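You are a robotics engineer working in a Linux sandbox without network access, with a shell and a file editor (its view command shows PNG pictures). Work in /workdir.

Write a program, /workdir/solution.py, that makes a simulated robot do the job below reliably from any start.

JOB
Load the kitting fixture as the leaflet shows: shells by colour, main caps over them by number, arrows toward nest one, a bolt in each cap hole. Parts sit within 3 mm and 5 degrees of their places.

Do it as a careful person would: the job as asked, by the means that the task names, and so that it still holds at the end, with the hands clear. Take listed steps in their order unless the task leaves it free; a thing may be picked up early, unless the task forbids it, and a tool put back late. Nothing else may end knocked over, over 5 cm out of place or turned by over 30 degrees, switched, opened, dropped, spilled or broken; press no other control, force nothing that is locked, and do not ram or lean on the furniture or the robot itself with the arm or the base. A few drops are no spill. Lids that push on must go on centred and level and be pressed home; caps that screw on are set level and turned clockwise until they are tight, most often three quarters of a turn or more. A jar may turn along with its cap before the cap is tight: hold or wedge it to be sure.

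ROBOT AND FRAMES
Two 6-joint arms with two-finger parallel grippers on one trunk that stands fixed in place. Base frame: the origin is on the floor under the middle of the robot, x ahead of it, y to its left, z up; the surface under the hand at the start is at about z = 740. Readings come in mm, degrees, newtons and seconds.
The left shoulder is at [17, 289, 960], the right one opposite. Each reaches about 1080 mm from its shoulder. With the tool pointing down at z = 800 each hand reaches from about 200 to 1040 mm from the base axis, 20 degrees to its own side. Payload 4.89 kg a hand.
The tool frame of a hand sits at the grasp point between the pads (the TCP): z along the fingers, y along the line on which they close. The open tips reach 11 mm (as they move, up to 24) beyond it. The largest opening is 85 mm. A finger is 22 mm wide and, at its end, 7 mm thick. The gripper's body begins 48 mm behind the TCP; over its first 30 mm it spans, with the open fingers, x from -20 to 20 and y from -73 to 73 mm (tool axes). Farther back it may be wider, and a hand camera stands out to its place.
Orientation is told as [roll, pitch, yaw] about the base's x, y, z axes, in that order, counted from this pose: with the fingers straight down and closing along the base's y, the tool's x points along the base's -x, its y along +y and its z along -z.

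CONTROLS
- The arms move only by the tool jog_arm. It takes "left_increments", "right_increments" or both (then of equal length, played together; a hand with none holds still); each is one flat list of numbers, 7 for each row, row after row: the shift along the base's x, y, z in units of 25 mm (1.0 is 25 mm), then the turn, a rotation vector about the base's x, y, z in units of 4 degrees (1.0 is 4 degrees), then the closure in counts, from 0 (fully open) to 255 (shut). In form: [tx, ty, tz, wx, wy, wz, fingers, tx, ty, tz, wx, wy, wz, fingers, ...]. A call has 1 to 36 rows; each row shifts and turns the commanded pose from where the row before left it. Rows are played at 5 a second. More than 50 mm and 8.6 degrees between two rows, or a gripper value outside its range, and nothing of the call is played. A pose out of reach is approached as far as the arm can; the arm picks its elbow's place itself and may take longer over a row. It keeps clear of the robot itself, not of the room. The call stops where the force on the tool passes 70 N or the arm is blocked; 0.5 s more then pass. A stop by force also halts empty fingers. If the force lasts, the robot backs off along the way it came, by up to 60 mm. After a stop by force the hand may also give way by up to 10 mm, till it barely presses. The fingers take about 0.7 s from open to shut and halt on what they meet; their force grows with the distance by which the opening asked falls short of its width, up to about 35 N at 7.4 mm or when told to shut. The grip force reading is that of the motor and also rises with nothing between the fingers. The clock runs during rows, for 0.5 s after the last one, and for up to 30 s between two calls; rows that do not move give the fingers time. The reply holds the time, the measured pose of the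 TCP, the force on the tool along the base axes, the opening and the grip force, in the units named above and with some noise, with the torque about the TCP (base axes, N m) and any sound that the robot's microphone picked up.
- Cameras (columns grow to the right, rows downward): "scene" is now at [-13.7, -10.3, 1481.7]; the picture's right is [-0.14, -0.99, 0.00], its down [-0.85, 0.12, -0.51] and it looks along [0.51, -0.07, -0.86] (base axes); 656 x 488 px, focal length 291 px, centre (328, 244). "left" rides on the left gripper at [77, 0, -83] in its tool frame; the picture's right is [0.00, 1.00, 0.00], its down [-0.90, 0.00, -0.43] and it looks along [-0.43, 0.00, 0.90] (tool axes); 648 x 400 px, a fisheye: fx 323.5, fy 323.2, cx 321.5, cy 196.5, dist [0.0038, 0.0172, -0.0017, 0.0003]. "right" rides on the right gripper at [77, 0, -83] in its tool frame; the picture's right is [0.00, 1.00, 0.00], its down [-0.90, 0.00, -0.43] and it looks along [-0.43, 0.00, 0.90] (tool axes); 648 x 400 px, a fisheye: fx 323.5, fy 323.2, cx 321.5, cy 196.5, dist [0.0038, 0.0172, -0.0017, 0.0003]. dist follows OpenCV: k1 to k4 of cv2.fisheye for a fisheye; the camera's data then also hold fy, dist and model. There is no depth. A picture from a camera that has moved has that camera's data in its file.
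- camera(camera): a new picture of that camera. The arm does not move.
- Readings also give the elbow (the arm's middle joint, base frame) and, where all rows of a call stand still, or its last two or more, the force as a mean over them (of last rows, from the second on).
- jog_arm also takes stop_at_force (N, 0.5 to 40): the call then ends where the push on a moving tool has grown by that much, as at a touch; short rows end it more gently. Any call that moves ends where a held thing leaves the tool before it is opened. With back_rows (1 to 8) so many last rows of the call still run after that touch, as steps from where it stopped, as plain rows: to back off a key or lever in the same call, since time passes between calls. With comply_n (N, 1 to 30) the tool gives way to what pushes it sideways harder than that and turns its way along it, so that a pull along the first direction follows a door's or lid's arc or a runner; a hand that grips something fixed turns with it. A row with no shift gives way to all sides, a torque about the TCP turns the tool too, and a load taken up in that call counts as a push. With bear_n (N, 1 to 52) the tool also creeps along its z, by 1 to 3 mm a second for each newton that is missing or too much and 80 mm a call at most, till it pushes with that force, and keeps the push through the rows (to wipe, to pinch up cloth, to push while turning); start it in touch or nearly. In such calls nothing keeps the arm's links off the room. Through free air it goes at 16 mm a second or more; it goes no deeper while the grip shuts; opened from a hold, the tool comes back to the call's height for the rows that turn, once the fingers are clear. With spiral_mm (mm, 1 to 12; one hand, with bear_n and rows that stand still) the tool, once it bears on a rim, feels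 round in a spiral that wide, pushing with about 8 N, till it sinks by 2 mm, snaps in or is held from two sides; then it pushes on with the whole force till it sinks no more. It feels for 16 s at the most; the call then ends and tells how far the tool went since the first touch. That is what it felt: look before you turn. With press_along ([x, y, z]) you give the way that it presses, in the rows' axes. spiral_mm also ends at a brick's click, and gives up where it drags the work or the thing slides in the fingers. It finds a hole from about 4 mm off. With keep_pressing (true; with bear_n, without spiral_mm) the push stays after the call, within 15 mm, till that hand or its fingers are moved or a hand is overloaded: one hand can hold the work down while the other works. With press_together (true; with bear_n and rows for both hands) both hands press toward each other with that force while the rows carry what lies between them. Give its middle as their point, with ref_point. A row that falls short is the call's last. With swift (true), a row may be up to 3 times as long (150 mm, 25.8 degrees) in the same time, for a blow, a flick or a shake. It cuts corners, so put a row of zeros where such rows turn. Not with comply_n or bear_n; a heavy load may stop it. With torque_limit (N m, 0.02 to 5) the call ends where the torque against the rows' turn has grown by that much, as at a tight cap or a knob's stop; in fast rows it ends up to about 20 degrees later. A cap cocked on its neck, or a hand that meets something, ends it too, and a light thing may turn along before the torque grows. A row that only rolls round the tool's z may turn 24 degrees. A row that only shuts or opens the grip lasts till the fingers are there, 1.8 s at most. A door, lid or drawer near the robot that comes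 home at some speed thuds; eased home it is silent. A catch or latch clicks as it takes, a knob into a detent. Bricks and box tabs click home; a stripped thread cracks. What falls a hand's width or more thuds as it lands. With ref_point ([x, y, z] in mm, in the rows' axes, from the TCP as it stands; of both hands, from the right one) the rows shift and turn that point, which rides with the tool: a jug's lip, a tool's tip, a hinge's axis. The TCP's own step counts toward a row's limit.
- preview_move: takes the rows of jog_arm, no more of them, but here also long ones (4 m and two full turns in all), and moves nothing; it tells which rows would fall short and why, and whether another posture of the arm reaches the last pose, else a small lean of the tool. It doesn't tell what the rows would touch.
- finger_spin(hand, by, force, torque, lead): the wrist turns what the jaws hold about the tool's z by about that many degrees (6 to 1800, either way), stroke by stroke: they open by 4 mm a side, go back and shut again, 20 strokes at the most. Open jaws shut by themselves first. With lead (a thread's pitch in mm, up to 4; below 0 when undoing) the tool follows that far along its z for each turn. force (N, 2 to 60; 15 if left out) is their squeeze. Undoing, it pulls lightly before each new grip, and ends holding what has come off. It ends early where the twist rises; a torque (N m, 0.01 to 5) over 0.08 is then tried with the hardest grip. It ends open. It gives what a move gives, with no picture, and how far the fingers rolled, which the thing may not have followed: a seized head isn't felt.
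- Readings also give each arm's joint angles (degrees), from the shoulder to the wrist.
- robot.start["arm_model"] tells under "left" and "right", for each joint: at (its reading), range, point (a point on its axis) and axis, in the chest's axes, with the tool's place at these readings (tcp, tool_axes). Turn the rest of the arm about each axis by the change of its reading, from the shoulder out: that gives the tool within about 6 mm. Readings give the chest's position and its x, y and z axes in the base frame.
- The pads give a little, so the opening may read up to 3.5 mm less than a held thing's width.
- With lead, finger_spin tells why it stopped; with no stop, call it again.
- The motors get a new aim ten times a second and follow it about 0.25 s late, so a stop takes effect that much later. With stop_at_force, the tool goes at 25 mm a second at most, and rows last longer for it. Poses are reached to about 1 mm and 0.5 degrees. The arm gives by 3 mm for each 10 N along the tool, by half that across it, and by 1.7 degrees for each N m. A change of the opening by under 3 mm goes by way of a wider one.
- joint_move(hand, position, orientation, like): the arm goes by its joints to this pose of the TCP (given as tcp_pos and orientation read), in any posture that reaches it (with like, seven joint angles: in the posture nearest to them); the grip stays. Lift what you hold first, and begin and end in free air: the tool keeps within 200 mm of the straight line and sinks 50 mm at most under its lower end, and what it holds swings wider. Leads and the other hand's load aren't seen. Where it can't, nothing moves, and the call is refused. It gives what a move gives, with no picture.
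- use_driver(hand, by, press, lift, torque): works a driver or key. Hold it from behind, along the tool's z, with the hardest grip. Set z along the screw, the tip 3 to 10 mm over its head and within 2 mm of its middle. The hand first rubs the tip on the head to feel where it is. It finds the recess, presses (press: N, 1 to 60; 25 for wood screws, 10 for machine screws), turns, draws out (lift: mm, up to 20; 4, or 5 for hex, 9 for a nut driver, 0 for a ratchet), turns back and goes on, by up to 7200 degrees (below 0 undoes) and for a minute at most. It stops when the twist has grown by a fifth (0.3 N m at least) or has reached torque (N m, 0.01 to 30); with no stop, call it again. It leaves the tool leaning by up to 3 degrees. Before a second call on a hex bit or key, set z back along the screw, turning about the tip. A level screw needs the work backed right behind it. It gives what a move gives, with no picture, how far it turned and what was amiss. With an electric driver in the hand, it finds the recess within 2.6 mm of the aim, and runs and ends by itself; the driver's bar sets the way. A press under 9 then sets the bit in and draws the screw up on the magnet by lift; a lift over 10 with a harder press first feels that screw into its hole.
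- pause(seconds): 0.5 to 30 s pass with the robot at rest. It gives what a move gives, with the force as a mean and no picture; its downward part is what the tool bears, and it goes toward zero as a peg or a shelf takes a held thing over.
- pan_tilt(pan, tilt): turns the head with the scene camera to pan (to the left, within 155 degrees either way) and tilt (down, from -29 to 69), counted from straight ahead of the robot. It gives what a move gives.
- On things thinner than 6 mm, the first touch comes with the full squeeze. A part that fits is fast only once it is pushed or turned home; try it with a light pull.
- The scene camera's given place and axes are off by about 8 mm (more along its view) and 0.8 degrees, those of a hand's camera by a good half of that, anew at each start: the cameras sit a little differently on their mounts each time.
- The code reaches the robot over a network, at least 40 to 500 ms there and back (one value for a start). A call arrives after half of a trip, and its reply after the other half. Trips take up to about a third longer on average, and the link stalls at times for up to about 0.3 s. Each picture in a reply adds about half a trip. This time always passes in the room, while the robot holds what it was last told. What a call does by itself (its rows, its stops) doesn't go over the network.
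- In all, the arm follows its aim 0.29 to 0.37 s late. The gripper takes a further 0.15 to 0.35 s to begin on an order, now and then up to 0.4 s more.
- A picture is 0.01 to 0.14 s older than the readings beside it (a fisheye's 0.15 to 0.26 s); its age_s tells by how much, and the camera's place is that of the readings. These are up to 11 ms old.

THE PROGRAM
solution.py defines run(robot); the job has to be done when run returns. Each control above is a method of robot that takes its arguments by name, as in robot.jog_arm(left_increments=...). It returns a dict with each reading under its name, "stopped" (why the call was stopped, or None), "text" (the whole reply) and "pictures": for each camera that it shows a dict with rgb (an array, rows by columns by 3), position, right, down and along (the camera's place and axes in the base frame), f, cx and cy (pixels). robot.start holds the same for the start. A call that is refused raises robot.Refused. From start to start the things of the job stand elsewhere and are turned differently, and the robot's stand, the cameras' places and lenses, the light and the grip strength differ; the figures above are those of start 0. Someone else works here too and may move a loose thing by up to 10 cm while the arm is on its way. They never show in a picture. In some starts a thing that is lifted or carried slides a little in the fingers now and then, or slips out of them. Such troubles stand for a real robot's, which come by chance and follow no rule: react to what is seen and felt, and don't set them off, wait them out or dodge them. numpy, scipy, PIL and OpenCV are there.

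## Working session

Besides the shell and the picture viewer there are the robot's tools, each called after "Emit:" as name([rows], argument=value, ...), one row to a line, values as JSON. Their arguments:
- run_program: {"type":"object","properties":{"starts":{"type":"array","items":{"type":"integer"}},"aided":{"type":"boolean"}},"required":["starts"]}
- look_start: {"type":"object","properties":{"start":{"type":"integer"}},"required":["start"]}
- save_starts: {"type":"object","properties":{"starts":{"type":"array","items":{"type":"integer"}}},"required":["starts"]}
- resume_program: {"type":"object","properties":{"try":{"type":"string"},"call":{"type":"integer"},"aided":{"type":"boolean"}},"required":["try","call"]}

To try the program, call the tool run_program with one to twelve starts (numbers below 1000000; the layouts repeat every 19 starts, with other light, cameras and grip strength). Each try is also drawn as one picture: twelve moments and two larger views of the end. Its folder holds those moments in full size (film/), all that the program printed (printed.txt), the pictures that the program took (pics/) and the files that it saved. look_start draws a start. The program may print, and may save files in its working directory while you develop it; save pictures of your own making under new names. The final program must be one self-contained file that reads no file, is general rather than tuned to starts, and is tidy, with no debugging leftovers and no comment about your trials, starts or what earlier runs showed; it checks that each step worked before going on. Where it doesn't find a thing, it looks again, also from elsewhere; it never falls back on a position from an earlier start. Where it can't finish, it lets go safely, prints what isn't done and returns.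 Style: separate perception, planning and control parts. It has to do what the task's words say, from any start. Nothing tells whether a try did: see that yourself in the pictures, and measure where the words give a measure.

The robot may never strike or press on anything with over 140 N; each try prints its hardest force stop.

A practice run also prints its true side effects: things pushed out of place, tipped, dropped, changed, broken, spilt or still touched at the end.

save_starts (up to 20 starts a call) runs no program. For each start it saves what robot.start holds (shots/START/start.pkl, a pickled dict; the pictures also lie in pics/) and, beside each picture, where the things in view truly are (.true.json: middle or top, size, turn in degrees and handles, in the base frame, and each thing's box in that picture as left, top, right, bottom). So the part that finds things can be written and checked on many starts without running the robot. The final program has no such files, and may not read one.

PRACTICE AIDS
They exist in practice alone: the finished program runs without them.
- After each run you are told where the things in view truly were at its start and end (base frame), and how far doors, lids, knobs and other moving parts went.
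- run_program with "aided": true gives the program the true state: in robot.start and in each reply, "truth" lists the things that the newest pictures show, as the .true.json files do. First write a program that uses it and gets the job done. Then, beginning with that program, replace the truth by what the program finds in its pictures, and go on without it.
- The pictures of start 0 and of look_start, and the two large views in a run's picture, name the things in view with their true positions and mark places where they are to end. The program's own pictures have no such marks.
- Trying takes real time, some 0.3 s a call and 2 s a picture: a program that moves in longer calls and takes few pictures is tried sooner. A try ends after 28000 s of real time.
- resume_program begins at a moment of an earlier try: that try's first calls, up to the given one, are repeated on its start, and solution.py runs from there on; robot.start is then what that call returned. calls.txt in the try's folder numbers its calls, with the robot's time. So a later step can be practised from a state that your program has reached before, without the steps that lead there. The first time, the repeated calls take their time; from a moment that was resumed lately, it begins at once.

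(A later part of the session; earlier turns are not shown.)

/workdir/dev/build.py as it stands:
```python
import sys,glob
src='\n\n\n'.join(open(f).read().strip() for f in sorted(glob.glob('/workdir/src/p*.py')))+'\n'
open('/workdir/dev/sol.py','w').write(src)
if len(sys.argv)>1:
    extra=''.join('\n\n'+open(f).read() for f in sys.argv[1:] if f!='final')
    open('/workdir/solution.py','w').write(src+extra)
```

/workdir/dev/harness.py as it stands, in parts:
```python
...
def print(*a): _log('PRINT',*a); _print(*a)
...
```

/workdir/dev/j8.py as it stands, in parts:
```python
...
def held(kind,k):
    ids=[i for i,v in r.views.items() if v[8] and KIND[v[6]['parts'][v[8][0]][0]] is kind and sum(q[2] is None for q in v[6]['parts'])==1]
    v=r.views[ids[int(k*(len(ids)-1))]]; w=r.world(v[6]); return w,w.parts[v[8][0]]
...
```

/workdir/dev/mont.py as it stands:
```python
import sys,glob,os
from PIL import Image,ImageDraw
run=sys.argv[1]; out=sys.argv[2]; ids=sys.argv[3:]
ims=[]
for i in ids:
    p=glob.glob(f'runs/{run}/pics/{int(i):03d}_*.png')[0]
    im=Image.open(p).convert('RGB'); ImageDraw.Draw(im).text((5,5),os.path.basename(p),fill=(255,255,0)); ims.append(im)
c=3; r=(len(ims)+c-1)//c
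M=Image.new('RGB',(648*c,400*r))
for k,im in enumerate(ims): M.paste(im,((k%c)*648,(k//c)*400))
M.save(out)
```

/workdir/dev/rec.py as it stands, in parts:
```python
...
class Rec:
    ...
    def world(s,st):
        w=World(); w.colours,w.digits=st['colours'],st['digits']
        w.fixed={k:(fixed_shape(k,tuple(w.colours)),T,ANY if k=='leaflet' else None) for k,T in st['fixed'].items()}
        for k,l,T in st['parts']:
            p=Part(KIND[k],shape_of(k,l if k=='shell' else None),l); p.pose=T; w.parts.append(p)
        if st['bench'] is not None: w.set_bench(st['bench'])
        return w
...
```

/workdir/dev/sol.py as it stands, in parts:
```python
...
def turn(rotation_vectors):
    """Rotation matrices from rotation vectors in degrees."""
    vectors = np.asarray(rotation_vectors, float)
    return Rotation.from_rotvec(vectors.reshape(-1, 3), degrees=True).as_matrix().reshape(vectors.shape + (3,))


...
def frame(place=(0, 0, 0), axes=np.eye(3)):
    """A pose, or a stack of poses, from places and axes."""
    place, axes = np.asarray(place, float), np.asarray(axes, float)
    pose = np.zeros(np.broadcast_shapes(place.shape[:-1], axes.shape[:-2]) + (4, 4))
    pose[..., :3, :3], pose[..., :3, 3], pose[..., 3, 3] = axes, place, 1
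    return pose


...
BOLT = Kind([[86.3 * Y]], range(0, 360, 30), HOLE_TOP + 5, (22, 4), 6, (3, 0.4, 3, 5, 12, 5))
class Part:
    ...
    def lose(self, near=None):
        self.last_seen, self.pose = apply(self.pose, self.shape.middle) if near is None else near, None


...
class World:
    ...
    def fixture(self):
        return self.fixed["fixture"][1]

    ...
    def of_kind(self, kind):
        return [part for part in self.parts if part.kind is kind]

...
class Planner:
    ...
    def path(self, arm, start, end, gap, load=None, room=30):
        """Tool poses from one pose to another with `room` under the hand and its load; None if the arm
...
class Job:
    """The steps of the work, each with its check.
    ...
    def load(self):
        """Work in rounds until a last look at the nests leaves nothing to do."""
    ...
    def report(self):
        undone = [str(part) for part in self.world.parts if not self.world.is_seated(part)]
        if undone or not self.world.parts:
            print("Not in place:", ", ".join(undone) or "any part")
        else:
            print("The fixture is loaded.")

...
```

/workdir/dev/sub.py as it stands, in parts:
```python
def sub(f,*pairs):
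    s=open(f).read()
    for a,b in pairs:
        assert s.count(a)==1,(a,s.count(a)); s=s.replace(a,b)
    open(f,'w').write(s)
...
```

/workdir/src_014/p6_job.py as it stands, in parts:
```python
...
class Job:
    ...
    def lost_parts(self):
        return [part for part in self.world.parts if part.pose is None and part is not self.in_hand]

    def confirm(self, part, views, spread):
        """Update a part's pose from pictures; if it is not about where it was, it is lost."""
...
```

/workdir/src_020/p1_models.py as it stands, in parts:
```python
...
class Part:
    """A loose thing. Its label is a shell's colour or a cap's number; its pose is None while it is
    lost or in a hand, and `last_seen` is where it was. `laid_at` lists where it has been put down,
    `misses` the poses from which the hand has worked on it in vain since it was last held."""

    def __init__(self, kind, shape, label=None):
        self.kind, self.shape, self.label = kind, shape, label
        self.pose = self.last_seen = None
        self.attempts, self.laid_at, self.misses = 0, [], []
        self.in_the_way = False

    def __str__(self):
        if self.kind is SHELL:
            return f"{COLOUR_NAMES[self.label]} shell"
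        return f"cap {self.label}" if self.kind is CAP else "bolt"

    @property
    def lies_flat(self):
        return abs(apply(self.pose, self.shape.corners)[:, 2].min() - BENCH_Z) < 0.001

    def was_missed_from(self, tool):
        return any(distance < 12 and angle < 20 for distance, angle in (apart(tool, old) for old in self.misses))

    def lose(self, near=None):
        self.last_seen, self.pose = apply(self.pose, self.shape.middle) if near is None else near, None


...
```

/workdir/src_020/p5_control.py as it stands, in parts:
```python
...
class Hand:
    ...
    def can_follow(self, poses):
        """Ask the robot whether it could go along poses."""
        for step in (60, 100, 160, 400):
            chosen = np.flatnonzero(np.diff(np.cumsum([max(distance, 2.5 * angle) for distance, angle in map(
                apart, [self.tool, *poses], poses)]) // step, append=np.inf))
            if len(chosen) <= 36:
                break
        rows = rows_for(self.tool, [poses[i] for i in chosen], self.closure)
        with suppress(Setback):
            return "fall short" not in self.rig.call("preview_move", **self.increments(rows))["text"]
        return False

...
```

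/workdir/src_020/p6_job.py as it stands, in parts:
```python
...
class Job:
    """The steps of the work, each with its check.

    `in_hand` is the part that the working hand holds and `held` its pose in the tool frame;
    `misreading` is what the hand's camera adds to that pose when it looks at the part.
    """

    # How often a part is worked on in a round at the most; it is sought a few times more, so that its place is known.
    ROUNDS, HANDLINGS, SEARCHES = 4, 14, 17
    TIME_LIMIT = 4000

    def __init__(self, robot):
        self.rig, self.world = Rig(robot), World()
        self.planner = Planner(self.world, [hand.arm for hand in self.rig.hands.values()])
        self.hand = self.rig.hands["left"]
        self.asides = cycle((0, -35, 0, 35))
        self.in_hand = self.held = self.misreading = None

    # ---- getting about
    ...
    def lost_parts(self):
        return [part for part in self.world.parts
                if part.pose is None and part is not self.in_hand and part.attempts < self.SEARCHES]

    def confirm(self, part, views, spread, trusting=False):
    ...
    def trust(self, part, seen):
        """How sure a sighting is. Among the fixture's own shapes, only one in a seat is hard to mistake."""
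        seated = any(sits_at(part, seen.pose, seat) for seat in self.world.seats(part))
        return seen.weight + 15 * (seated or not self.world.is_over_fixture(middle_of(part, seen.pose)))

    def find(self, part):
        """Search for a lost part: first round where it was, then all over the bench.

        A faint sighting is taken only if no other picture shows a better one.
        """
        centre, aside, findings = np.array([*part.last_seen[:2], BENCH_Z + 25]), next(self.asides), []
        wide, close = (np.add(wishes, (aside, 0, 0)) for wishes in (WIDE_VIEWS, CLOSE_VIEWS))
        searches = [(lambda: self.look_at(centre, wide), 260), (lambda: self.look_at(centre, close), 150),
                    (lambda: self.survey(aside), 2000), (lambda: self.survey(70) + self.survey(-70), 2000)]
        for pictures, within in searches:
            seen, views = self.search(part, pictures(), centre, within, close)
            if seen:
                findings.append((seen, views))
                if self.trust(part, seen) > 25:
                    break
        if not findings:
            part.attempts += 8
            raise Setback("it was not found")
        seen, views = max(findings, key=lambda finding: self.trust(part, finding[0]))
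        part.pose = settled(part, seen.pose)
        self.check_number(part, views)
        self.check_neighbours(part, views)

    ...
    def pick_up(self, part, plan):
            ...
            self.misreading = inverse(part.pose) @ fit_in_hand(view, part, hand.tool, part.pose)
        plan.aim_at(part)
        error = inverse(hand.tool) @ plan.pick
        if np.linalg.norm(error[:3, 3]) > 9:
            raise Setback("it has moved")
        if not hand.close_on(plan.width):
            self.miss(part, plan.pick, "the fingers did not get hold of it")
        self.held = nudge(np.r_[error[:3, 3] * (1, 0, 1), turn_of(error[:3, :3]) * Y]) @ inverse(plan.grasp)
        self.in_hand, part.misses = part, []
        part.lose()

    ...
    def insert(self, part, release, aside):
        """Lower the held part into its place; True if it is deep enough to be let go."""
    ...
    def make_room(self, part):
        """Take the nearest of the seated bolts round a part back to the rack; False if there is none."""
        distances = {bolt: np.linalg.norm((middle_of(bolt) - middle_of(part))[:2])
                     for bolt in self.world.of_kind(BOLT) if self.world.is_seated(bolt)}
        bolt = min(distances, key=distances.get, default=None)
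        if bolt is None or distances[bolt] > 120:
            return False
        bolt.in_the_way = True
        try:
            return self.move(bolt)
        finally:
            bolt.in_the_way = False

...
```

```bash
cd /workdir; cp -r src src_020b; python - <<'E'
import sys; sys.path.insert(0,'dev')
from sub import sub
sub('src/p1_models.py',
 ('''lost or in a hand, and `last_seen` is where it was. `laid_at` lists where it has been put down,
    `misses` the poses from which the hand has worked on it in vain since it was last held."""''',
  '''lost or in a hand, and `last_seen` is where it was. `laid_at` lists where it has been put down,
    `misses` the poses from which the hand has worked on it in vain since it was last held.
    `vain_searches` counts the searches of the whole bench since it was last held or clearly seen."""'''),
 ('self.attempts, self.laid_at, self.misses = 0, [], []','self.attempts, self.vain_searches, self.laid_at, self.misses = 0, 0, [], []'))
sub('src/p6_job.py',
 ('''    ROUNDS, HANDLINGS, SEARCHES = 4, 14, 17
    TIME_LIMIT = 4000
''','''    ROUNDS, HANDLINGS, SEARCHES = 4, 14, 17
    VAIN_SEARCHES, TIME_LIMIT = 4, 4000
'''),
 ('''        return [part for part in self.world.parts
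                if part.pose is None and part is not self.in_hand and part.attempts < self.SEARCHES]
''','''        return [part for part in self.world.parts if part.pose is None and part is not self.in_hand
                and part.attempts < self.SEARCHES and part.vain_searches < self.VAIN_SEARCHES]
'''),
 ('''                if self.trust(part, seen) > 25:
                    break
        if not findings:
''','''                if self.trust(part, seen) > 25:
                    part.vain_searches = 0
                    break
        else:
            part.vain_searches += 1
        if not findings or part.vain_searches >= self.VAIN_SEARCHES:
'''),
 ('self.in_hand, part.misses = part, []','self.in_hand, part.misses, part.vain_searches = part, [], 0'),
 ('''        """Take the nearest of the seated bolts round a part back to the rack; False if there is none."""
''','''        """Take the nearest of the seated bolts round a part back to the rack; False if there is none.

        No work is undone for a part that was only faintly seen.
        """
'''),
 ('if bolt is None or distances[bolt] > 120:','if bolt is None or distances[bolt] > 120 or part.vain_searches:'))
E
python dev/build.py; diff dev/final_020.py dev/sol.py; awk 'length>120' dev/sol.py | wc -l; cat dev/rec.py
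```

```text
417c417,418
<     `misses` the poses from which the hand has worked on it in vain since it was last held."""
---
>     `misses` the poses from which the hand has worked on it in vain since it was last held.
>     `vain_searches` counts the searches of the whole bench since it was last held or clearly seen."""
422c423
<         self.attempts, self.laid_at, self.misses = 0, [], []
---
>         self.attempts, self.vain_searches, self.laid_at, self.misses = 0, 0, [], []
1918c1919
<     TIME_LIMIT = 4000
---
>     VAIN_SEARCHES, TIME_LIMIT = 4, 4000
2085,2086c2086,2087
<         return [part for part in self.world.parts
<                 if part.pose is None and part is not self.in_hand and part.attempts < self.SEARCHES]
---
>         return [part for part in self.world.parts if part.pose is None and part is not self.in_hand
>                 and part.attempts < self.SEARCHES and part.vain_searches < self.VAIN_SEARCHES]
2135a2137
>                     part.vain_searches = 0
2137c2139,2141
<         if not findings:
---
>         else:
>             part.vain_searches += 1
>         if not findings or part.vain_searches >= self.VAIN_SEARCHES:
2238c2242
<         self.in_hand, part.misses = part, []
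---
>         self.in_hand, part.misses, part.vain_searches = part, [], 0
2431c2435,2438
<         """Take the nearest of the seated bolts round a part back to the rack; False if there is none."""
---
>         """Take the nearest of the seated bolts round a part back to the rack; False if there is none.
> 
>         No work is undone for a part that was only faintly seen.
>         """
2435c2442
<         if bolt is None or distances[bolt] > 120:
---
>         if bolt is None or distances[bolt] > 120 or part.vain_searches:
0
import sys,pickle; sys.path.insert(0,'/workdir/dev')
import numpy as np, cv2
from sol import *
import sol as S, vis
np.set_printoptions(precision=2,suppress=True,linewidth=200)
KIND={'shell':SHELL,'cap':CAP,'bolt':BOLT}
from functools import cache
@cache
def shape_of(kind,label): return shell_shape(label) if kind=='shell' else cap_shape() if kind=='cap' else bolt_shape()
@cache
def fixed_shape(k,cols): return fixture_shape(list(cols) if cols and None not in cols else [TINTED]*5) if k=='fixture' else rack_shape() if k=='rack' else leaflet_shape()
class Rec:
    def __init__(s,name):
        s.name=name; s.views={}; s.calls=[]; s.end=None
        f=open(f'/workdir/runs/{name}/rec.pkl','rb')
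        while True:
            try: x=pickle.load(f)
            except Exception: break
            if x[0]=='view': s.views[x[1]]=x
            elif x[0]=='call': s.calls.append(x)
            else: s.end=x[1]
        s.last=s.views[max(s.views)][6]
    def world(s,st):
        w=World(); w.colours,w.digits=st['colours'],st['digits']
        w.fixed={k:(fixed_shape(k,tuple(w.colours)),T,ANY if k=='leaflet' else None) for k,T in st['fixed'].items()}
        for k,l,T in st['parts']:
            p=Part(KIND[k],shape_of(k,l if k=='shell' else None),l); p.pose=T; w.parts.append(p)
        if st['bench'] is not None: w.set_bench(st['bench'])
        return w
    def view(s,i,st=None):
        _,_,name,p,gr,truth,st0,n,held=s.views[i]; p=dict(p); p['rgb']=cv2.imdecode(np.frombuffer(p['rgb'],np.uint8),1)
        c=Camera(); x=(st or s.last)['cams'][name]; c.mount,c.white=x[:2]; c.shift=x[2] if len(x)>2 else np.zeros(3)
        v=View(p,c,[(gripper_shape(3*round(g/3)),T,None) for g,T in gr]); v.id=i; v.truth=truth; v.state=st0; v.held=held; v.tool=gr[name=='right'][1]; v.call=n; v.gap=gr[name=='right'][0]
        return v
    def call(s,name,vid,k=0):
        c=[c for c in s.calls if c[1]==name and vid in c[2]][k]
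        return s.unpack(c)
    def unpack(s,c):
        w=s.world(c[3]); return [s.view(i) for i in c[2]],w,w.parts[c[4]],c[5],c[6]
def plain(v,scale=1): return vis.draw(v,[],None,scale)
if __name__=='__main__':
    r=Rec(sys.argv[1]); ids=[int(a) for a in sys.argv[2:]]
    vis.grid([plain(r.view(i)) for i in ids],3 if len(ids)>4 else 2,labels=ids)
```

```bash
cd /workdir; export OMP_NUM_THREADS=1 OPENBLAS_NUM_THREADS=1; cat > dev/n1.py <<'E'
from rec import *
from types import SimpleNamespace as N
r=Rec('019_start108')
for mode in ('none','faint','faint-then-clear'):
    j=Job.__new__(Job); j.world=w=r.world(r.end); j.in_hand=None; j.asides=cycle((0,-35,0,35)); j.rig=N(readings={'clock':0})
    b=w.of_kind(BOLT)[-1]; seat=b.pose; b.lose(); log=[]
    ph=w.fixture@frame((-40,-210,30),turn(90*Y))
    def search(part,views,*a):
        log.append('s')
        if mode=='none': return None,[]
        if mode=='faint-then-clear' and len(log)>6: return N(pose=seat,weight=60),[]
        return N(pose=ph,weight=8),[]
    j.search=search; j.look_at=lambda *a,**k:[]; j.survey=lambda *a:[]; j.recover=lambda:None; j.inspect=lambda:log.append('I')
    j.check_neighbours=lambda *a:None
    j.move=lambda p:(log.append('m' if p is b else 'UNDO'),False)[1]; j.push_free=lambda p,anyhow=False:(log.append('p'),False)[1]
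    j.load(); j.report(); print(mode,''.join(log),b.vain_searches); print()
E
python dev/n1.py; python -m pyflakes dev/sol.py 2>&1 | head
```

```text
bolt: it was not found
bolt: it was not found
bolt: it was not found
bolt: it was not found
Not in place: bolt
none ssssssssIssssssssI 4

bolt: no way to grip it was found
bolt: no way to grip it was found
bolt: no way to grip it was found
bolt: it was not found
Not in place: bolt
faint ssssmppssssmppssssmppssssI 4

bolt: no way to grip it was found
The fixture is loaded.
faint-then-clear ssssmppsI 0

python3.13: No module named pyflakes
```

```bash
cd /workdir; cp -r src src_021; python dev/build.py final; cp solution.py dev/final_021.py; md5sum solution.py; python -c "import ast;ast.parse(open('solution.py').read())"; tail -5 solution.py
```

```text
59e9a2f5f4626d8cdfd20919d5438fa4  solution.py
        self.report()


def run(robot):
    Job(robot).run()
```

Emit:
run_program(starts=[116,124,125,126,127,128,129,130])

```text
start 116: the program ran to its end; ended at 1896 s after 1006 calls; force stops 0; side effects: none; picture: runs/021_start116/film.png
truly, at the start (base frame, mm): blue bearing shell middle [265.0, 9.0, 753.0], turned -80.0 degrees; main cap middle [359.0, 249.0, 769.0], turned 164.0 degrees; flange bolt middle [315.0, -367.0, 794.0], turned -90.0 degrees; flange bolt middle [370.0, -367.0, 794.0], turned -73.0 degrees; red bearing shell middle [265.0, -186.0, 753.0], turned -26.0 degrees; main cap middle [525.0, 260.0, 769.0], turned 18.0 degrees; flange bolt middle [425.0, -367.0, 794.0], turned -56.0 degrees; flange bolt middle [480.0, -367.0, 794.0], turned -39.0 degrees; green bearing shell middle [360.0, 77.0, 753.0], turned -176.0 degrees; main cap middle [637.0, 291.0, 769.0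], turned 54.0 degrees; flange bolt middle [535.0, -367.0, 794.0], turned -22.0 degrees; flange bolt middle [315.0, -423.0, 794.0], turned -5.0 degrees; red bearing shell middle [354.0, -34.0, 753.0], turned -140.0 degrees; main cap middle [266.0, 257.0, 769.0], turned -8.0 degrees; flange bolt middle [370.0, -423.0, 794.0], turned 12.0 degrees; flange bolt middle [425.0, -423.0, 794.0], turned 29.0 degrees
truly, at the end (base frame, mm): main cap middle [485.0, 137.0, 803.0], turned -90.0 degrees; flange bolt middle [528.0, 138.0, 820.0], turned -20.0 degrees; flange bolt middle [528.0, 42.0, 820.0], turned 72.0 degrees; red bearing shell middle [485.0, -143.0, 787.0], turned -90.0 degrees; main cap middle [485.0, 42.0, 803.0], turned -90.0 degrees; flange bolt middle [529.0, -49.0, 820.0], turned -30.0 degrees; flange bolt middle [528.0, -141.0, 820.0], turned -9.0 degrees; green bearing shell middle [485.0, -50.0, 787.0], turned 90.0 degrees; main cap middle [486.0, -50.0, 803.0], turned -90.0 degrees; flange bolt middle [529.0, -236.0, 820.0], turned 10.0 degrees; flange bolt middle [443.0, 137.0, 820.0], turned 61.0 degrees; main cap middle [486.0, -142.0, 803.0], turned -90.0 degrees; flange bolt middle [441.0, 43.0, 820.0], turned -108.0 degrees; flange bolt middle [443.0, -51.0, 820.0], turned 31.0 degrees; yellow bearing shell middle [485.0, -236.0, 787.0], turned -90.0 degrees; main cap middle [486.0, -235.0, 803.0], turned -90.0 degrees
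red shell: it slipped out of the fingers
bolt: it slipped out of the fingers
bolt: it slipped out of the fingers
bolt: it does not go into its place
bolt: it slipped out of the fingers
The fixture is loaded.

start 124: the program ran to its end; ended at 1303 s after 659 calls; force stops 0; side effects: none; picture: runs/021_start124/film.png
truly, at the start (base frame, mm): blue bearing shell middle [343.0, 247.0, 753.0], turned 8.0 degrees; main cap middle [342.0, 435.0, 769.0], turned -74.0 degrees; flange bolt middle [365.0, -217.0, 794.0], turned -90.0 degrees; flange bolt middle [420.0, -217.0, 794.0], turned -73.0 degrees; red bearing shell middle [352.0, -83.0, 753.0], turned -151.0 degrees; main cap middle [729.0, 472.0, 769.0], turned 66.0 degrees; flange bolt middle [475.0, -217.0, 794.0], turned -56.0 degrees; flange bolt middle [530.0, -217.0, 794.0], turned -39.0 degrees; green bearing shell middle [396.0, 178.0, 753.0], turned -98.0 degrees; main cap middle [603.0, 353.0, 769.0], turned 76.0 degrees; flange bolt middle [585.0, -217.0, 794.0], turned -22.0 degrees; flange bolt middle [365.0, -273.0, 794.0], turned -5.0 degrees; red bearing shell middle [380.0, 82.0, 753.0], turned 73.0 degrees; main cap middle [374.0, 334.0, 769.0], turned 52.0 degrees; flange bolt middle [420.0, -273.0, 794.0], turned 12.0 degrees; flange bolt middle [475.0, -273.0, 794.0], turned 29.0 degrees
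truly, at the end (base frame, mm): blue bearing shell middle [535.0, 286.0, 787.0], turned 90.0 degrees; main cap middle [535.0, 286.0, 803.0], turned -90.0 degrees; flange bolt middle [578.0, 286.0, 820.0], turned -31.0 degrees; flange bolt middle [578.0, 193.0, 820.0], turned -30.0 degrees; red bearing shell middle [535.0, 6.0, 787.0], turned -90.0 degrees; main cap middle [535.0, 193.0, 803.0], turned -90.0 degrees; flange bolt middle [578.0, 100.0, 820.0], turned -22.0 degrees; flange bolt middle [578.0, 6.0, 820.0], turned -11.0 degrees; main cap middle [535.0, 100.0, 803.0], turned -90.0 degrees; flange bolt middle [578.0, -85.0, 820.0], turned -20.0 degrees; flange bolt middle [492.0, 286.0, 820.0], turned 60.0 degrees; main cap middle [535.0, 7.0, 803.0], turned -90.0 degrees; flange bolt middle [491.0, 194.0, 820.0], turned 41.0 degrees; flange bolt middle [491.0, 100.0, 820.0], turned 60.0 degrees; yellow bearing shell middle [535.0, -86.0, 787.0], turned 90.0 degrees; main cap middle [535.0, -86.0, 803.0], turned -90.0 degrees
green shell: it slipped out of the fingers
The fixture is loaded.

start 125: the program ran to its end; ended at 999 s after 572 calls; force stops 0; side effects: none; picture: runs/021_start125/film.png
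truly, at the start (base frame, mm): blue bearing shell middle [463.0, -4.0, 753.0], turned -88.0 degrees; main cap middle [525.0, 279.0, 769.0], turned 9.0 degrees; flange bolt middle [465.0, -367.0, 794.0], turned -90.0 degrees; flange bolt middle [520.0, -367.0, 794.0], turned -73.0 degrees; red bearing shell middle [488.0, -266.0, 753.0], turned 58.0 degrees; main cap middle [677.0, 259.0, 769.0], turned 160.0 degrees; flange bolt middle [575.0, -367.0, 794.0], turned -56.0 degrees; flange bolt middle [630.0, -367.0, 794.0], turned -39.0 degrees; green bearing shell middle [458.0, 109.0, 753.0], turned -119.0 degrees; main cap middle [704.0, 418.0, 769.0], turned -10.0 degrees; flange bolt middle [685.0, -367.0, 794.0], turned -22.0 degrees; flange bolt middle [465.0, -423.0, 794.0], turned -5.0 degrees; red bearing shell middle [488.0, -101.0, 753.0], turned 17.0 degrees; main cap middle [433.0, 369.0, 769.0], turned -138.0 degrees; flange bolt middle [520.0, -423.0, 794.0], turned 12.0 degrees; flange bolt middle [575.0, -423.0, 794.0], turned 29.0 degrees
truly, at the end (base frame, mm): main cap middle [636.0, 137.0, 803.0], turned -90.0 degrees; flange bolt middle [679.0, 137.0, 820.0], turned -59.0 degrees; flange bolt middle [680.0, 42.0, 820.0], turned -51.0 degrees; red bearing shell middle [635.0, -142.0, 787.0], turned 90.0 degrees; main cap middle [636.0, 42.0, 803.0], turned -90.0 degrees; flange bolt middle [677.0, -50.0, 820.0], turned -31.0 degrees; flange bolt middle [678.0, -143.0, 820.0], turned -8.0 degrees; green bearing shell middle [635.0, -50.0, 787.0], turned -90.0 degrees; main cap middle [634.0, -49.0, 803.0], turned -90.0 degrees; flange bolt middle [679.0, -237.0, 820.0], turned 11.0 degrees; flange bolt middle [593.0, 137.0, 820.0],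 turned 51.0 degrees; main cap middle [635.0, -142.0, 803.0], turned -90.0 degrees; flange bolt middle [594.0, 42.0, 820.0], turned 71.0 degrees; flange bolt middle [591.0, -49.0, 820.0], turned 60.0 degrees; yellow bearing shell middle [635.0, -236.0, 787.0], turned -90.0 degrees; main cap middle [635.0, -236.0, 803.0], turned -90.0 degrees
The fixture is loaded.

start 126: the program ran to its end; ended at 1056 s after 562 calls; force stops 0; side effects: none; picture: runs/021_start126/film.png
truly, at the start (base frame, mm): blue bearing shell middle [472.0, -3.0, 753.0], turned 1.0 degrees; main cap middle [454.0, 452.0, 769.0], turned -15.0 degrees; flange bolt middle [415.0, -217.0, 794.0], turned -90.0 degrees; flange bolt middle [470.0, -217.0, 794.0], turned -73.0 degrees; red bearing shell middle [458.0, -95.0, 753.0], turned -129.0 degrees; main cap middle [602.0, 460.0, 769.0], turned -13.0 degrees; flange bolt middle [525.0, -217.0, 794.0], turned -56.0 degrees; flange bolt middle [580.0, -217.0, 794.0], turned -39.0 degrees; green bearing shell middle [376.0, 213.0, 753.0], turned 28.0 degrees; main cap middle [793.0, 458.0, 769.0], turned 55.0 degrees; flange bolt middle [635.0, -217.0, 794.0], turned -22.0 degrees; flange bolt middle [415.0, -273.0, 794.0], turned -5.0 degrees; red bearing shell middle [366.0, 93.0, 753.0], turned 149.0 degrees; main cap middle [345.0, 413.0, 769.0], turned -176.0 degrees; flange bolt middle [470.0, -273.0, 794.0], turned 12.0 degrees; flange bolt middle [525.0, -273.0, 794.0], turned 29.0 degrees
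truly, at the end (base frame, mm): blue bearing shell middle [585.0, 285.0, 787.0], turned 90.0 degrees; main cap middle [585.0, 285.0, 803.0], turned -90.0 degrees; flange bolt middle [629.0, 285.0, 820.0], turned -31.0 degrees; flange bolt middle [628.0, 193.0, 820.0], turned -50.0 degrees; main cap middle [585.0, 193.0, 803.0], turned -90.0 degrees; flange bolt middle [628.0, 100.0, 820.0], turned -28.0 degrees; flange bolt middle [629.0, 6.0, 820.0], turned -1.0 degrees; main cap middle [586.0, 99.0, 803.0], turned -90.0 degrees; flange bolt middle [629.0, -86.0, 820.0], turned -19.0 degrees; flange bolt middle [541.0, 194.0, 820.0], turned 20.0 degrees; red bearing shell middle [585.0, 193.0, 787.0], turned 90.0 degrees; main cap middle [586.0, 7.0, 803.0], turned -90.0 degrees; flange bolt middle [542.0, 100.0, 820.0], turned 40.0 degrees; flange bolt middle [542.0, 5.0, 820.0], turned 60.0 degrees; yellow bearing shell middle [585.0, -86.0, 787.0], turned -90.0 degrees; main cap middle [585.0, -86.0, 803.0], turned -90.0 degrees
The fixture is loaded.

start 127: the program ran to its end; ended at 988 s after 551 calls; force stops 0; side effects: none; picture: runs/021_start127/film.png
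truly, at the start (base frame, mm): blue bearing shell middle [319.0, 48.0, 753.0], turned 60.0 degrees; main cap middle [391.0, 207.0, 769.0], turned -87.0 degrees; flange bolt middle [365.0, -367.0, 794.0], turned -90.0 degrees; flange bolt middle [420.0, -367.0, 794.0], turned -73.0 degrees; red bearing shell middle [394.0, -286.0, 753.0], turned 23.0 degrees; main cap middle [599.0, 335.0, 769.0], turned -36.0 degrees; flange bolt middle [475.0, -367.0, 794.0], turned -56.0 degrees; flange bolt middle [530.0, -367.0, 794.0], turned -39.0 degrees; green bearing shell middle [392.0, 123.0, 753.0], turned -146.0 degrees; main cap middle [719.0, 204.0, 769.0], turned -93.0 degrees; flange bolt middle [585.0, -367.0, 794.0], turned -22.0 degrees; flange bolt middle [365.0, -423.0, 794.0], turned -5.0 degrees; red bearing shell middle [385.0, -73.0, 753.0], turned -122.0 degrees; main cap middle [398.0, 322.0, 769.0], turned -1.0 degrees; flange bolt middle [420.0, -423.0, 794.0], turned 12.0 degrees; flange bolt middle [475.0, -423.0, 794.0], turned 29.0 degrees
truly, at the end (base frame, mm): main cap middle [535.0, 137.0, 803.0], turned -90.0 degrees; flange bolt middle [578.0, 137.0, 820.0], turned -60.0 degrees; flange bolt middle [578.0, 43.0, 820.0], turned -42.0 degrees; red bearing shell middle [535.0, -143.0, 787.0], turned 90.0 degrees; main cap middle [536.0, 43.0, 803.0], turned -90.0 degrees; flange bolt middle [576.0, -50.0, 820.0], turned -28.0 degrees; flange bolt middle [578.0, -142.0, 820.0], turned -9.0 degrees; green bearing shell middle [535.0, -50.0, 787.0], turned -90.0 degrees; main cap middle [534.0, -50.0, 803.0], turned -91.0 degrees; flange bolt middle [578.0, -236.0, 820.0], turned 11.0 degrees; flange bolt middle [492.0, 136.0, 820.0],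 turned 52.0 degrees; main cap middle [536.0, -142.0, 803.0], turned -90.0 degrees; flange bolt middle [493.0, 42.0, 820.0], turned 68.0 degrees; flange bolt middle [491.0, -49.0, 820.0], turned 90.0 degrees; yellow bearing shell middle [535.0, -236.0, 787.0], turned 90.0 degrees; main cap middle [536.0, -236.0, 803.0], turned -90.0 degrees
The fixture is loaded.

start 128: the program ran to its end; ended at 2516 s after 1644 calls; force stops 0; side effects: none; picture: runs/021_start128/film.png
truly, at the start (base frame, mm): blue bearing shell middle [327.0, 65.0, 753.0], turned 67.0 degrees; main cap middle [346.0, 357.0, 769.0], turned 28.0 degrees; flange bolt middle [315.0, -317.0, 794.0], turned -90.0 degrees; flange bolt middle [370.0, -317.0, 794.0], turned -73.0 degrees; red bearing shell middle [327.0, -179.0, 753.0], turned -137.0 degrees; main cap middle [499.0, 308.0, 769.0], turned -3.0 degrees; flange bolt middle [425.0, -317.0, 794.0], turned -56.0 degrees; flange bolt middle [480.0, -317.0, 794.0], turned -39.0 degrees; green bearing shell middle [346.0, 164.0, 753.0], turned -96.0 degrees; main cap middle [644.0, 301.0, 769.0], turned -84.0 degrees; flange bolt middle [535.0, -317.0, 794.0], turned -22.0 degrees; flange bolt middle [315.0, -373.0, 794.0], turned -5.0 degrees; red bearing shell middle [324.0, 21.0, 753.0], turned -90.0 degrees; main cap middle [261.0, 341.0, 769.0], turned 169.0 degrees; flange bolt middle [370.0, -373.0, 794.0], turned 12.0 degrees; flange bolt middle [425.0, -373.0, 794.0], turned 29.0 degrees
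truly, at the end (base frame, mm): main cap middle [485.0, 187.0, 803.0], turned -90.0 degrees; flange bolt middle [527.0, 187.0, 820.0], turned -51.0 degrees; flange bolt middle [527.0, 92.0, 820.0], turned -50.0 degrees; red bearing shell middle [485.0, -94.0, 787.0], turned 90.0 degrees; main cap middle [484.0, 92.0, 803.0], turned -90.0 degrees; flange bolt middle [528.0, 0.0, 820.0], turned -40.0 degrees; flange bolt middle [527.0, -95.0, 820.0], turned -1.0 degrees; green bearing shell middle [485.0, 0.0, 787.0], turned -90.0 degrees; main cap middle [484.0, 1.0, 803.0], turned -90.0 degrees; flange bolt middle [529.0, -186.0, 820.0], turned 10.0 degrees; flange bolt middle [441.0, 187.0, 820.0], turned 50.0 degrees; main cap middle [485.0, -93.0, 803.0], turned -90.0 degrees; flange bolt middle [441.0, 92.0, 820.0], turned 80.0 degrees; flange bolt middle [441.0, 0.0, 820.0], turned 79.0 degrees; yellow bearing shell middle [485.0, -187.0, 787.0], turned -90.0 degrees; main cap middle [486.0, -186.0, 803.0], turned -90.0 degrees
red shell: it slipped out of the fingers
bolt: it slipped out of the fingers
bolt: no way to grip it was found
bolt: the left arm stopped: stopped in row 26 (left hand): the arm was blocked (arm near the other arm); the commanded pose is now the measured one
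bolt: the left arm stopped: left hand out of reach, approached as far as the arm can
bolt: no way to grip it was found
bolt: no way to grip it was found
bolt: no way to grip it was found
bolt: no way to grip it was found
bolt: no way to grip it was found
bolt: no way to grip it was found
bolt: no way to grip it was found
bolt: no way to grip it was found
bolt: no way to grip it was found
bolt: no way to grip it was found
Not in place: bolt

start 129: the program ran to its end; ended at 972 s after 538 calls; force stops 0; side effects: none; picture: runs/021_start129/film.png
truly, at the start (base frame, mm): blue bearing shell middle [417.0, -43.0, 753.0], turned -6.0 degrees; main cap middle [473.0, 287.0, 769.0], turned -20.0 degrees; flange bolt middle [415.0, -367.0, 794.0], turned -90.0 degrees; flange bolt middle [470.0, -367.0, 794.0], turned -73.0 degrees; red bearing shell middle [427.0, -179.0, 753.0], turned -76.0 degrees; main cap middle [587.0, 417.0, 769.0], turned -135.0 degrees; flange bolt middle [525.0, -367.0, 794.0], turned -56.0 degrees; flange bolt middle [580.0, -367.0, 794.0], turned -39.0 degrees; green bearing shell middle [355.0, 39.0, 753.0], turned 75.0 degrees; main cap middle [731.0, 301.0, 769.0], turned -147.0 degrees; flange bolt middle [635.0, -367.0, 794.0], turned -22.0 degrees; flange bolt middle [415.0, -423.0, 794.0], turned -5.0 degrees; red bearing shell middle [341.0, -23.0, 753.0], turned -20.0 degrees; main cap middle [389.0, 270.0, 769.0], turned -16.0 degrees; flange bolt middle [470.0, -423.0, 794.0], turned 12.0 degrees; flange bolt middle [525.0, -423.0, 794.0], turned 29.0 degrees
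truly, at the end (base frame, mm): main cap middle [585.0, 137.0, 803.0], turned -90.0 degrees; flange bolt middle [628.0, 136.0, 820.0], turned -61.0 degrees; flange bolt middle [629.0, 43.0, 820.0], turned -50.0 degrees; main cap middle [585.0, 43.0, 803.0], turned -90.0 degrees; flange bolt middle [627.0, -49.0, 820.0], turned -22.0 degrees; flange bolt middle [627.0, -143.0, 820.0], turned -10.0 degrees; green bearing shell middle [585.0, -50.0, 787.0], turned 90.0 degrees; main cap middle [585.0, -50.0, 803.0], turned -90.0 degrees; flange bolt middle [627.0, -236.0, 820.0], turned 10.0 degrees; flange bolt middle [542.0, 137.0, 820.0], turned 60.0 degrees; red bearing shell middle [585.0, -143.0, 787.0], turned -90.0 degrees; main cap middle [584.0, -143.0, 803.0], turned -90.0 degrees; flange bolt middle [543.0, 42.0, 820.0], turned 71.0 degrees; flange bolt middle [542.0, -50.0, 820.0], turned 88.0 degrees; yellow bearing shell middle [585.0, -236.0, 787.0], turned 90.0 degrees; main cap middle [584.0, -236.0, 803.0], turned -90.0 degrees
The fixture is loaded.

start 130: the program ran to its end; ended at 1059 s after 579 calls; force stops 0; side effects: none; picture: runs/021_start130/film.png
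truly, at the start (base frame, mm): blue bearing shell middle [255.0, 102.0, 753.0], turned -2.0 degrees; main cap middle [368.0, 293.0, 769.0], turned -22.0 degrees; flange bolt middle [315.0, -367.0, 794.0], turned -90.0 degrees; flange bolt middle [370.0, -367.0, 794.0], turned -73.0 degrees; red bearing shell middle [257.0, -142.0, 753.0], turned -73.0 degrees; main cap middle [517.0, 298.0, 769.0], turned -14.0 degrees; flange bolt middle [425.0, -367.0, 794.0], turned -56.0 degrees; flange bolt middle [480.0, -367.0, 794.0], turned -39.0 degrees; green bearing shell middle [342.0, 69.0, 753.0], turned -71.0 degrees; main cap middle [678.0, 280.0, 769.0], turned -107.0 degrees; flange bolt middle [535.0, -367.0, 794.0], turned -22.0 degrees; flange bolt middle [315.0, -423.0, 794.0], turned -5.0 degrees; red bearing shell middle [290.0, -27.0, 753.0], turned 171.0 degrees; main cap middle [281.0, 398.0, 769.0], turned 179.0 degrees; flange bolt middle [370.0, -423.0, 794.0], turned 12.0 degrees; flange bolt middle [425.0, -423.0, 794.0], turned 29.0 degrees
truly, at the end (base frame, mm): main cap middle [484.0, 136.0, 803.0], turned -90.0 degrees; flange bolt middle [527.0, 136.0, 820.0], turned -30.0 degrees; flange bolt middle [527.0, 44.0, 820.0], turned -12.0 degrees; red bearing shell middle [485.0, -143.0, 787.0], turned -90.0 degrees; main cap middle [485.0, 43.0, 803.0], turned -90.0 degrees; flange bolt middle [528.0, -49.0, 820.0], turned -20.0 degrees; flange bolt middle [527.0, -142.0, 820.0], turned -4.0 degrees; green bearing shell middle [485.0, -50.0, 787.0], turned -90.0 degrees; main cap middle [485.0, -50.0, 803.0], turned -90.0 degrees; flange bolt middle [528.0, -236.0, 820.0], turned 11.0 degrees; flange bolt middle [441.0, 136.0, 820.0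], turned 58.0 degrees; main cap middle [485.0, -143.0, 803.0], turned -90.0 degrees; flange bolt middle [441.0, 44.0, 820.0], turned 69.0 degrees; flange bolt middle [441.0, -49.0, 820.0], turned 89.0 degrees; yellow bearing shell middle [485.0, -236.0, 787.0], turned 90.0 degrees; main cap middle [486.0, -236.0, 803.0], turned -90.0 degrees
The fixture is loaded.
```

View /workdir/runs/021_start128/film.png

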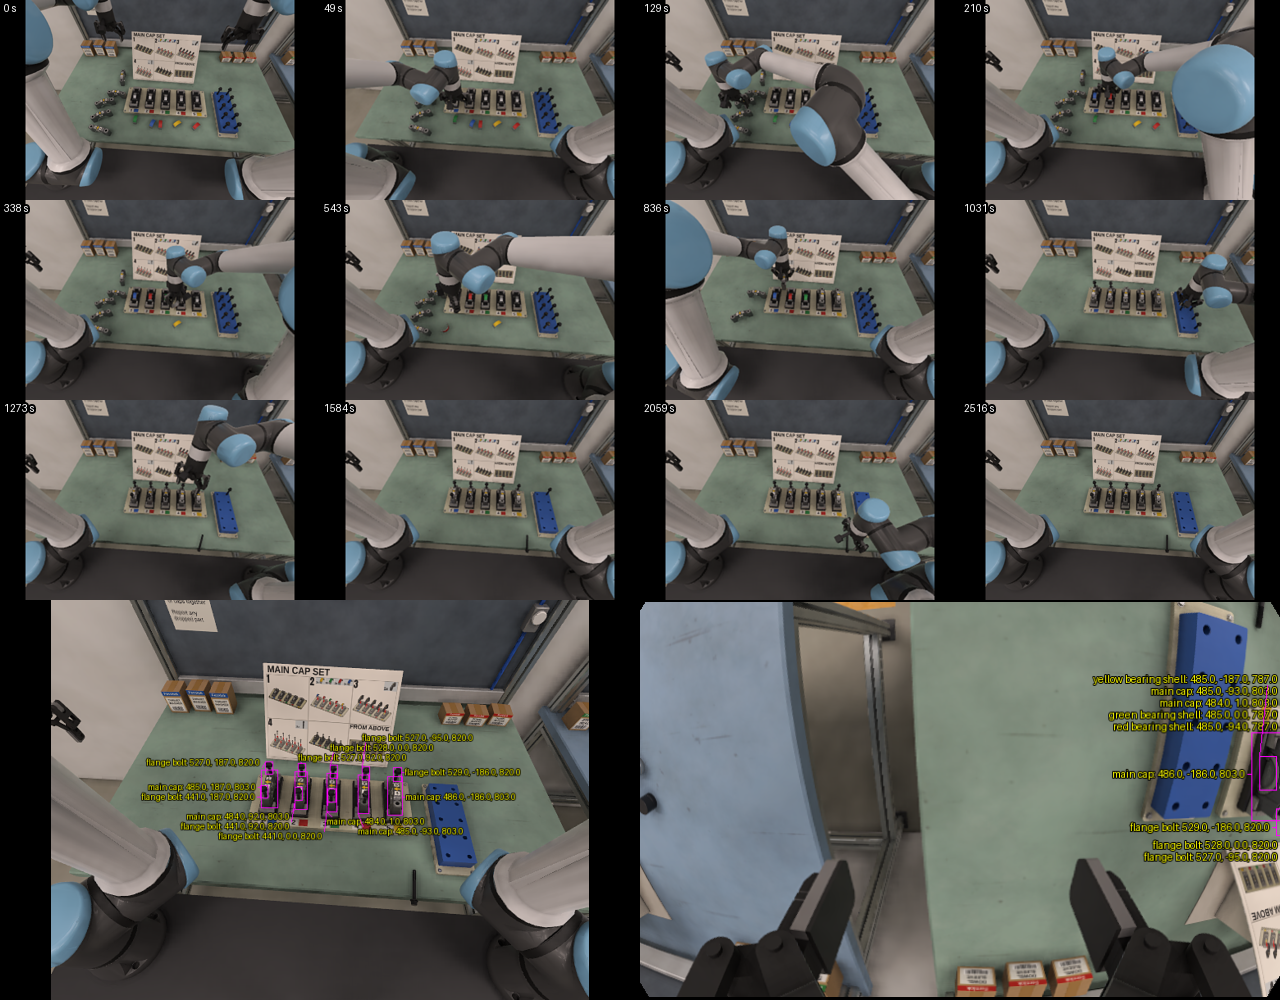

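```bash
cd /workdir; cat > dev/camlist.py <<'E'
import glob,re,json,os,sys
run=sys.argv[1]; a,b=map(float,sys.argv[2:4])
calls=[l.split() for l in open(f'runs/{run}/calls.txt') if l[0].isdigit()]
cams=[c for c in calls if c[3]=='camera']
pics=sorted(glob.glob(f'runs/{run}/pics/*.json'),key=lambda p:int(os.path.basename(p).split('_')[0]))
pics=[p for p in pics if not os.path.basename(p).startswith('000')]
for c,p in zip(cams,pics):
    t=float(c[1])
    if a<t<b:
        j=json.load(open(p))
        print(c[0],t,os.path.basename(p)[:-5],[round(x) for x in j['position']],end=' | ')
E
python dev/camlist.py 021_start128 800 1750
```

```text
438 802.8 486_left [353, -62, 954] | 441 806.4 489_left [519, -90, 971] | 447 816.4 495_left [520, -92, 999] | 452 822.4 500_left [568, 295, 952] | 456 829.6 504_left [570, 293, 873] | 460 836.4 509_left [490, 135, 941] | 463 840.0 512_left [410, 2, 947] | 470 851.5 519_left [410, 0, 978] | 475 858.2 524_left [498, 233, 946] | 479 865.1 528_left [497, 234, 871] | 483 871.2 532_left [442, 193, 946] | 486 874.8 535_left [413, 92, 937] | 492 884.2 542_left [412, 94, 976] | 497 892.8 547_left [384, 291, 947] | 501 899.6 551_left [384, 290, 872] | 505 906.5 555_left [370, 255, 886] | 508 911.6 558_left [409, 186, 944] | 515 922.3 565_left [409, 187, 976] | 521 932.1 572_right [248, -282, 994] | 526 940.3 577_right [249, -277, 928] | 531 952.0 582_right [339, 300, 933] | 534 956.3 585_right [453, 175, 1019] | 540 965.9 591_right [451, 174, 955] | 543 970.8 594_right [452, 173, 1024] | 548 978.6 600_right [304, -277, 990] | 552 985.4 604_right [306, -276, 929] | 556 994.0 608_right [306, 51, 946] | 559 998.6 611_right [455, 97, 1021] | 565 1008.9 617_right [452, 101, 957] | 568 1013.7 620_right [452, 102, 1025] | 573 1021.7 625_right [360, -279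, 991] | 577 1028.6 629_right [359, -277, 929] | 581 1037.0 634_right [304, -50, 958] | 584 1041.5 637_right [450, 4, 1020] | 587 1047.5 640_right [453, 5, 955] | 590 1052.3 643_right [453, 4, 1026] | 595 1059.3 648_right [414, -280, 991] | 600 1067.3 653_right [414, -278, 927] | 604 1073.3 657_right [492, -222, 944] | 607 1077.6 660_right [454, -103, 1017] | 613 1087.5 667_right [453, -105, 953] | 616 1092.4 670_right [452, -105, 1022] | 621 1099.6 675_right [470, -278, 993] | 624 1105.1 678_right [470, -277, 926] | 628 1109.6 682_right [469, -277, 974] | 631 1113.7 685_right [454, -186, 1014] | 634 1119.4 688_right [453, -187, 953] | 637 1124.2 691_right [453, -187, 1024] | 642 1131.5 696_right [278, -307, 992] | 646 1138.1 700_right [276, -306, 927] | 650 1146.6 705_right [277, 70, 932] | 653 1151.2 708_right [366, 189, 1016] | 658 1159.9 713_right [364, 191, 952] | 661 1164.9 716_right [362, 192, 1020] | 666 1173.1 721_right [334, -306, 993] | 669 1178.5 724_right [332, -307, 926] | 673 1186.3 728_right [279, -23, 930] | 676 1190.8 731_right [368, 93, 1018] | 681 1199.2 736_right [367, 92, 954] | 684 1204.3 739_right [367, 91, 1026] | 689 1211.1 745_right [387, -305, 988] | 693 1217.7 749_right [387, -305, 926] | 697 1224.6 753_right [279, -112, 930] | 700 1228.6 756_right [368, -1, 1017] | 705 1236.9 761_right [366, -2, 954] | 708 1241.6 764_right [363, 2, 1022] | 713 1248.4 769_right [414, -335, 990] | 717 1255.0 773_right [414, -334, 927] | 721 1261.7 777_right [278, -208, 933] | 729 1272.6 786_right [351, -56, 1096] | 732 1278.0 789_right [490, 40, 1040] | 736 1287.4 793_right [309, -218, 1045] | 739 1298.3 796_right [167, -147, 928] | 742 1304.0 799_right [309, -126, 920] | 746 1314.6 803_right [194, -287, 918] | 786 1354.6 844_left [166, -245, 1094] | 792 1366.7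 850_right [164, -245, 1092] | 795 1372.2 853_right [196, -157, 1082] | 798 1383.6 856_right [171, -244, 928] | 801 1389.5 859_right [193, -103, 918] | 805 1400.2 863_right [307, -266, 920] | 835 1450.0 894_right [151, -230, 1096] | 838 1455.2 897_right [206, -75, 1040] | 842 1463.6 901_right [151, -221, 926] | 845 1469.2 904_right [253, -126, 919] | 849 1479.8 908_right [240, -259, 944] | 880 1526.0 940_left [234, -91, 1041] | 884 1535.3 944_left [250, -300, 1084] | 892 1551.3 952_right [153, -232, 928] | 895 1557.2 955_right [253, -127, 918] | 899 1567.8 959_right [241, -262, 943] | 942 1607.8 1003_right [472, -334, 994] | 946 1614.6 1007_right [469, -334, 928] | 950 1622.5 1011_right [230, -150, 933] | 953 1626.6 1014_right [370, -91, 1020] | 959 1636.3 1020_right [368, -89, 955] | 962 1642.0 1023_right [370, -88, 1023] | 965 1646.0 1026_right [402, 120, 1012] | 968 1649.5 1029_right [406, 23, 1012] | 971 1653.1 1032_right [403, -64, 1013] | 974 1656.7 1035_right [408, -160, 1010] | 977 1660.0 1038_right [406, -254, 1011] | 980 1664.0 1041_right [162, -277, 1096] | 983 1669.4 1045_right [198, -190, 1081] | 987 1679.0 1049_right [302, -370, 1044] | 990 1689.6 1052_right [165, -278, 925] | 993 1695.4 1055_right [193, -137, 923] | 997 1706.2 1059_right [309, -300, 921] | 
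```

```bash
cd /workdir; python dev/mont.py 021_start128 dev/m3.png 786 796 803 844 856 863 901 908 1052; awk '$1>=746 && $1<=835' runs/021_start128/calls.txt | tr '\n' ';' | sed 's/ s / /g; s/preview_move/P/g; s/jog_arm/J/g'; cat runs/021_start128/pics/1052_right.json; sed -n 1,60p src/p2_perception.py
```

```text
746 1314.6 camera;747 1325.4 J;748 1325.8 P;749 1326.1 P;750 1326.4 P;751 1326.8 P;752 1327.1 P;753 1327.4 P;754 1327.8 P;755 1328.1 P;756 1332.4 P;757 1332.7 P;758 1332.8 P;759 1333.0 P;760 1333.2 P;761 1333.5 P;762 1333.7 P;763 1333.9 P;764 1334.2 P;765 1334.4 P;766 1334.7 P;767 1334.9 P;768 1342.7 P;769 1342.9 P;770 1343.2 P;771 1343.4 P;772 1343.6 P;773 1343.9 P;774 1344.1 P;775 1344.3 P;776 1344.6 P;777 1344.8 P;778 1345.1 P;779 1345.3 P;780 1345.4 P;781 1345.7 P;782 1351.3 J;783 1351.4 P;784 1351.7 P;785 1354.5 J;786 1354.6 camera;787 1355.0 P;788 1355.2 P;789 1362.0 J;790 1362.1 P;791 1366.6 J;792 1366.7 camera;793 1367.0 P;794 1372.1 J;795 1372.2 camera;796 1377.7 P;797 1383.6 J;798 1383.6 camera;799 1384.2 P;800 1389.5 J;801 1389.5 camera;802 1390.0 P;803 1397.9 J;804 1400.2 J;805 1400.2 camera;806 1414.8 J;807 1415.1 P;808 1415.5 P;809 1415.8 P;810 1416.2 P;811 1416.6 P;812 1417.0 P;813 1417.3 P;814 1417.7 P;815 1421.1 P;816 1421.3 P;817 1421.5 P;818 1421.7 P;819 1422.0 P;820 1422.2 P;821 1422.4 P;822 1422.7 P;823 1422.9 P;824 1429.4 J;825 1430.7 J;826 1433.5 J;827 1436.2 J;828 1437.8 J;829 1438.1 P;830 1438.3 P;831 1438.6 P;832 1445.5 J;833 1445.7 P;834 1449.9 J;835 1450.0 camera;{"position": [165.2, -278.2, 924.7], "right": [-0.5726, 0.8199, -0.0002], "down": [0.742, 0.5184, 0.425], "along": [0.3485, 0.2432, -0.9052], "f": 323.5, "cx": 321.5, "cy": 196.5, "fy": 323.2, "dist": [0.0038, 0.0172, -0.0017, 0.0003], "model": "fisheye", "age_s": 0.231}#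 ======================================================================================
# Perception: pictures, and fitting models to them
# ======================================================================================

# Seen from inside a face of each look, the change of (r, g, b) across its edge.
EDGE_STEP = {
    RED: (-1, 0.5, 0.5), GREEN: (1, -1, 0), BLUE: (0.7, 0.3, -1), YELLOW: (-0.5, -0.5, 0.6),
    WHITE: (-0.4, -0.4, -0.4), BEIGE: (-0.7, -0.2, -0.2), BLACK: (0.6, 0.6, 0.6),
}


def ramp(values, zero, one):
    return np.clip((values - zero) / (one - zero), 0, 1)


def colour_measures(tone):
    r, g, b = np.moveaxis(tone, -1, 0)
    return (r + g + b) / 3, (r - g) / (r + g + 0.1), ((r + g) / 2 - b) / ((r + g) / 2 + b + 0.1)


def likeness(tone, bench_redness):
    """For each look, how well each pixel of a balanced picture suits it (0 to 1)."""
    light, redness, yellowness = colour_measures(tone)
    suits = np.ones((ANY + 1,) + light.shape, np.float32)
    suits[RED] = ramp(redness, 0.12, 0.25) * ramp(yellowness, 0.45, 0.35)
    suits[GREEN] = ramp(redness / bench_redness, 1.6, 2.3) * ramp(yellowness, -0.05, 0.03) * ramp(light, 0.12, 0.2)
    suits[BLUE] = ramp(yellowness, -0.1, -0.2) * ramp(light, 0.16, 0.24)
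    suits[YELLOW] = ramp(yellowness, 0.18, 0.3) * ramp(redness, 0.22, 0.14) * ramp(redness, -0.12, -0.06)
    suits[TINTED] = suits[:TINTED].max(0)
    plain = 1 - suits[TINTED]
    greenish = ramp(redness / bench_redness, 0.3, 0.6)
    suits[BENCH] = plain * greenish * ramp(light, 0.26, 0.38)
    neutral = plain - suits[BENCH]
    suits[WHITE] = neutral * ramp(light, 0.45, 0.65)
    suits[BEIGE] = neutral * ramp(light + 2 * np.clip(yellowness, -0.05, 0.1), 0.38, 0.56)
    suits[BLACK] = plain * ramp(light, 0.34, 0.22)
    suits[DARK] = np.maximum(neutral * ramp(light, 0.66, 0.46), plain * ramp(light, 0.46, 0.36))
    lit_iron = neutral * ramp(yellowness, 0.035, 0.02) * ramp(light, 1.0, 0.75)
    suits[GREY] = np.maximum(suits[DARK], lit_iron) * ramp(light, 0.12, 0.22)
    suits[METAL] = np.maximum(neutral, 0.8 * plain * ramp(light, 0.65, 0.45)) * ramp(light, 0.1, 0.22)
    suits[MIRROR] = np.maximum(suits[METAL], 0.95 * suits[BENCH])
    return suits.astype(np.float16)


class Camera:
    """What is learnt about a camera: how it sits on its mount, what has to be added to the places
    that its arm tells, and the colour that it gives white."""

    def __init__(self):
        self.mount, self.shift = np.zeros(6), np.zeros(3)
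        self.white = self.rays = None


class View:
    """One picture with its camera, and what the known things should look like in it."""

    def __init__(self, picture, camera, grippers):
        self.camera, self.grippers = camera, grippers
        self.rgb = np.asarray(picture["rgb"], np.uint8)
        self.height, self.width = self.rgb.shape[:2]
```

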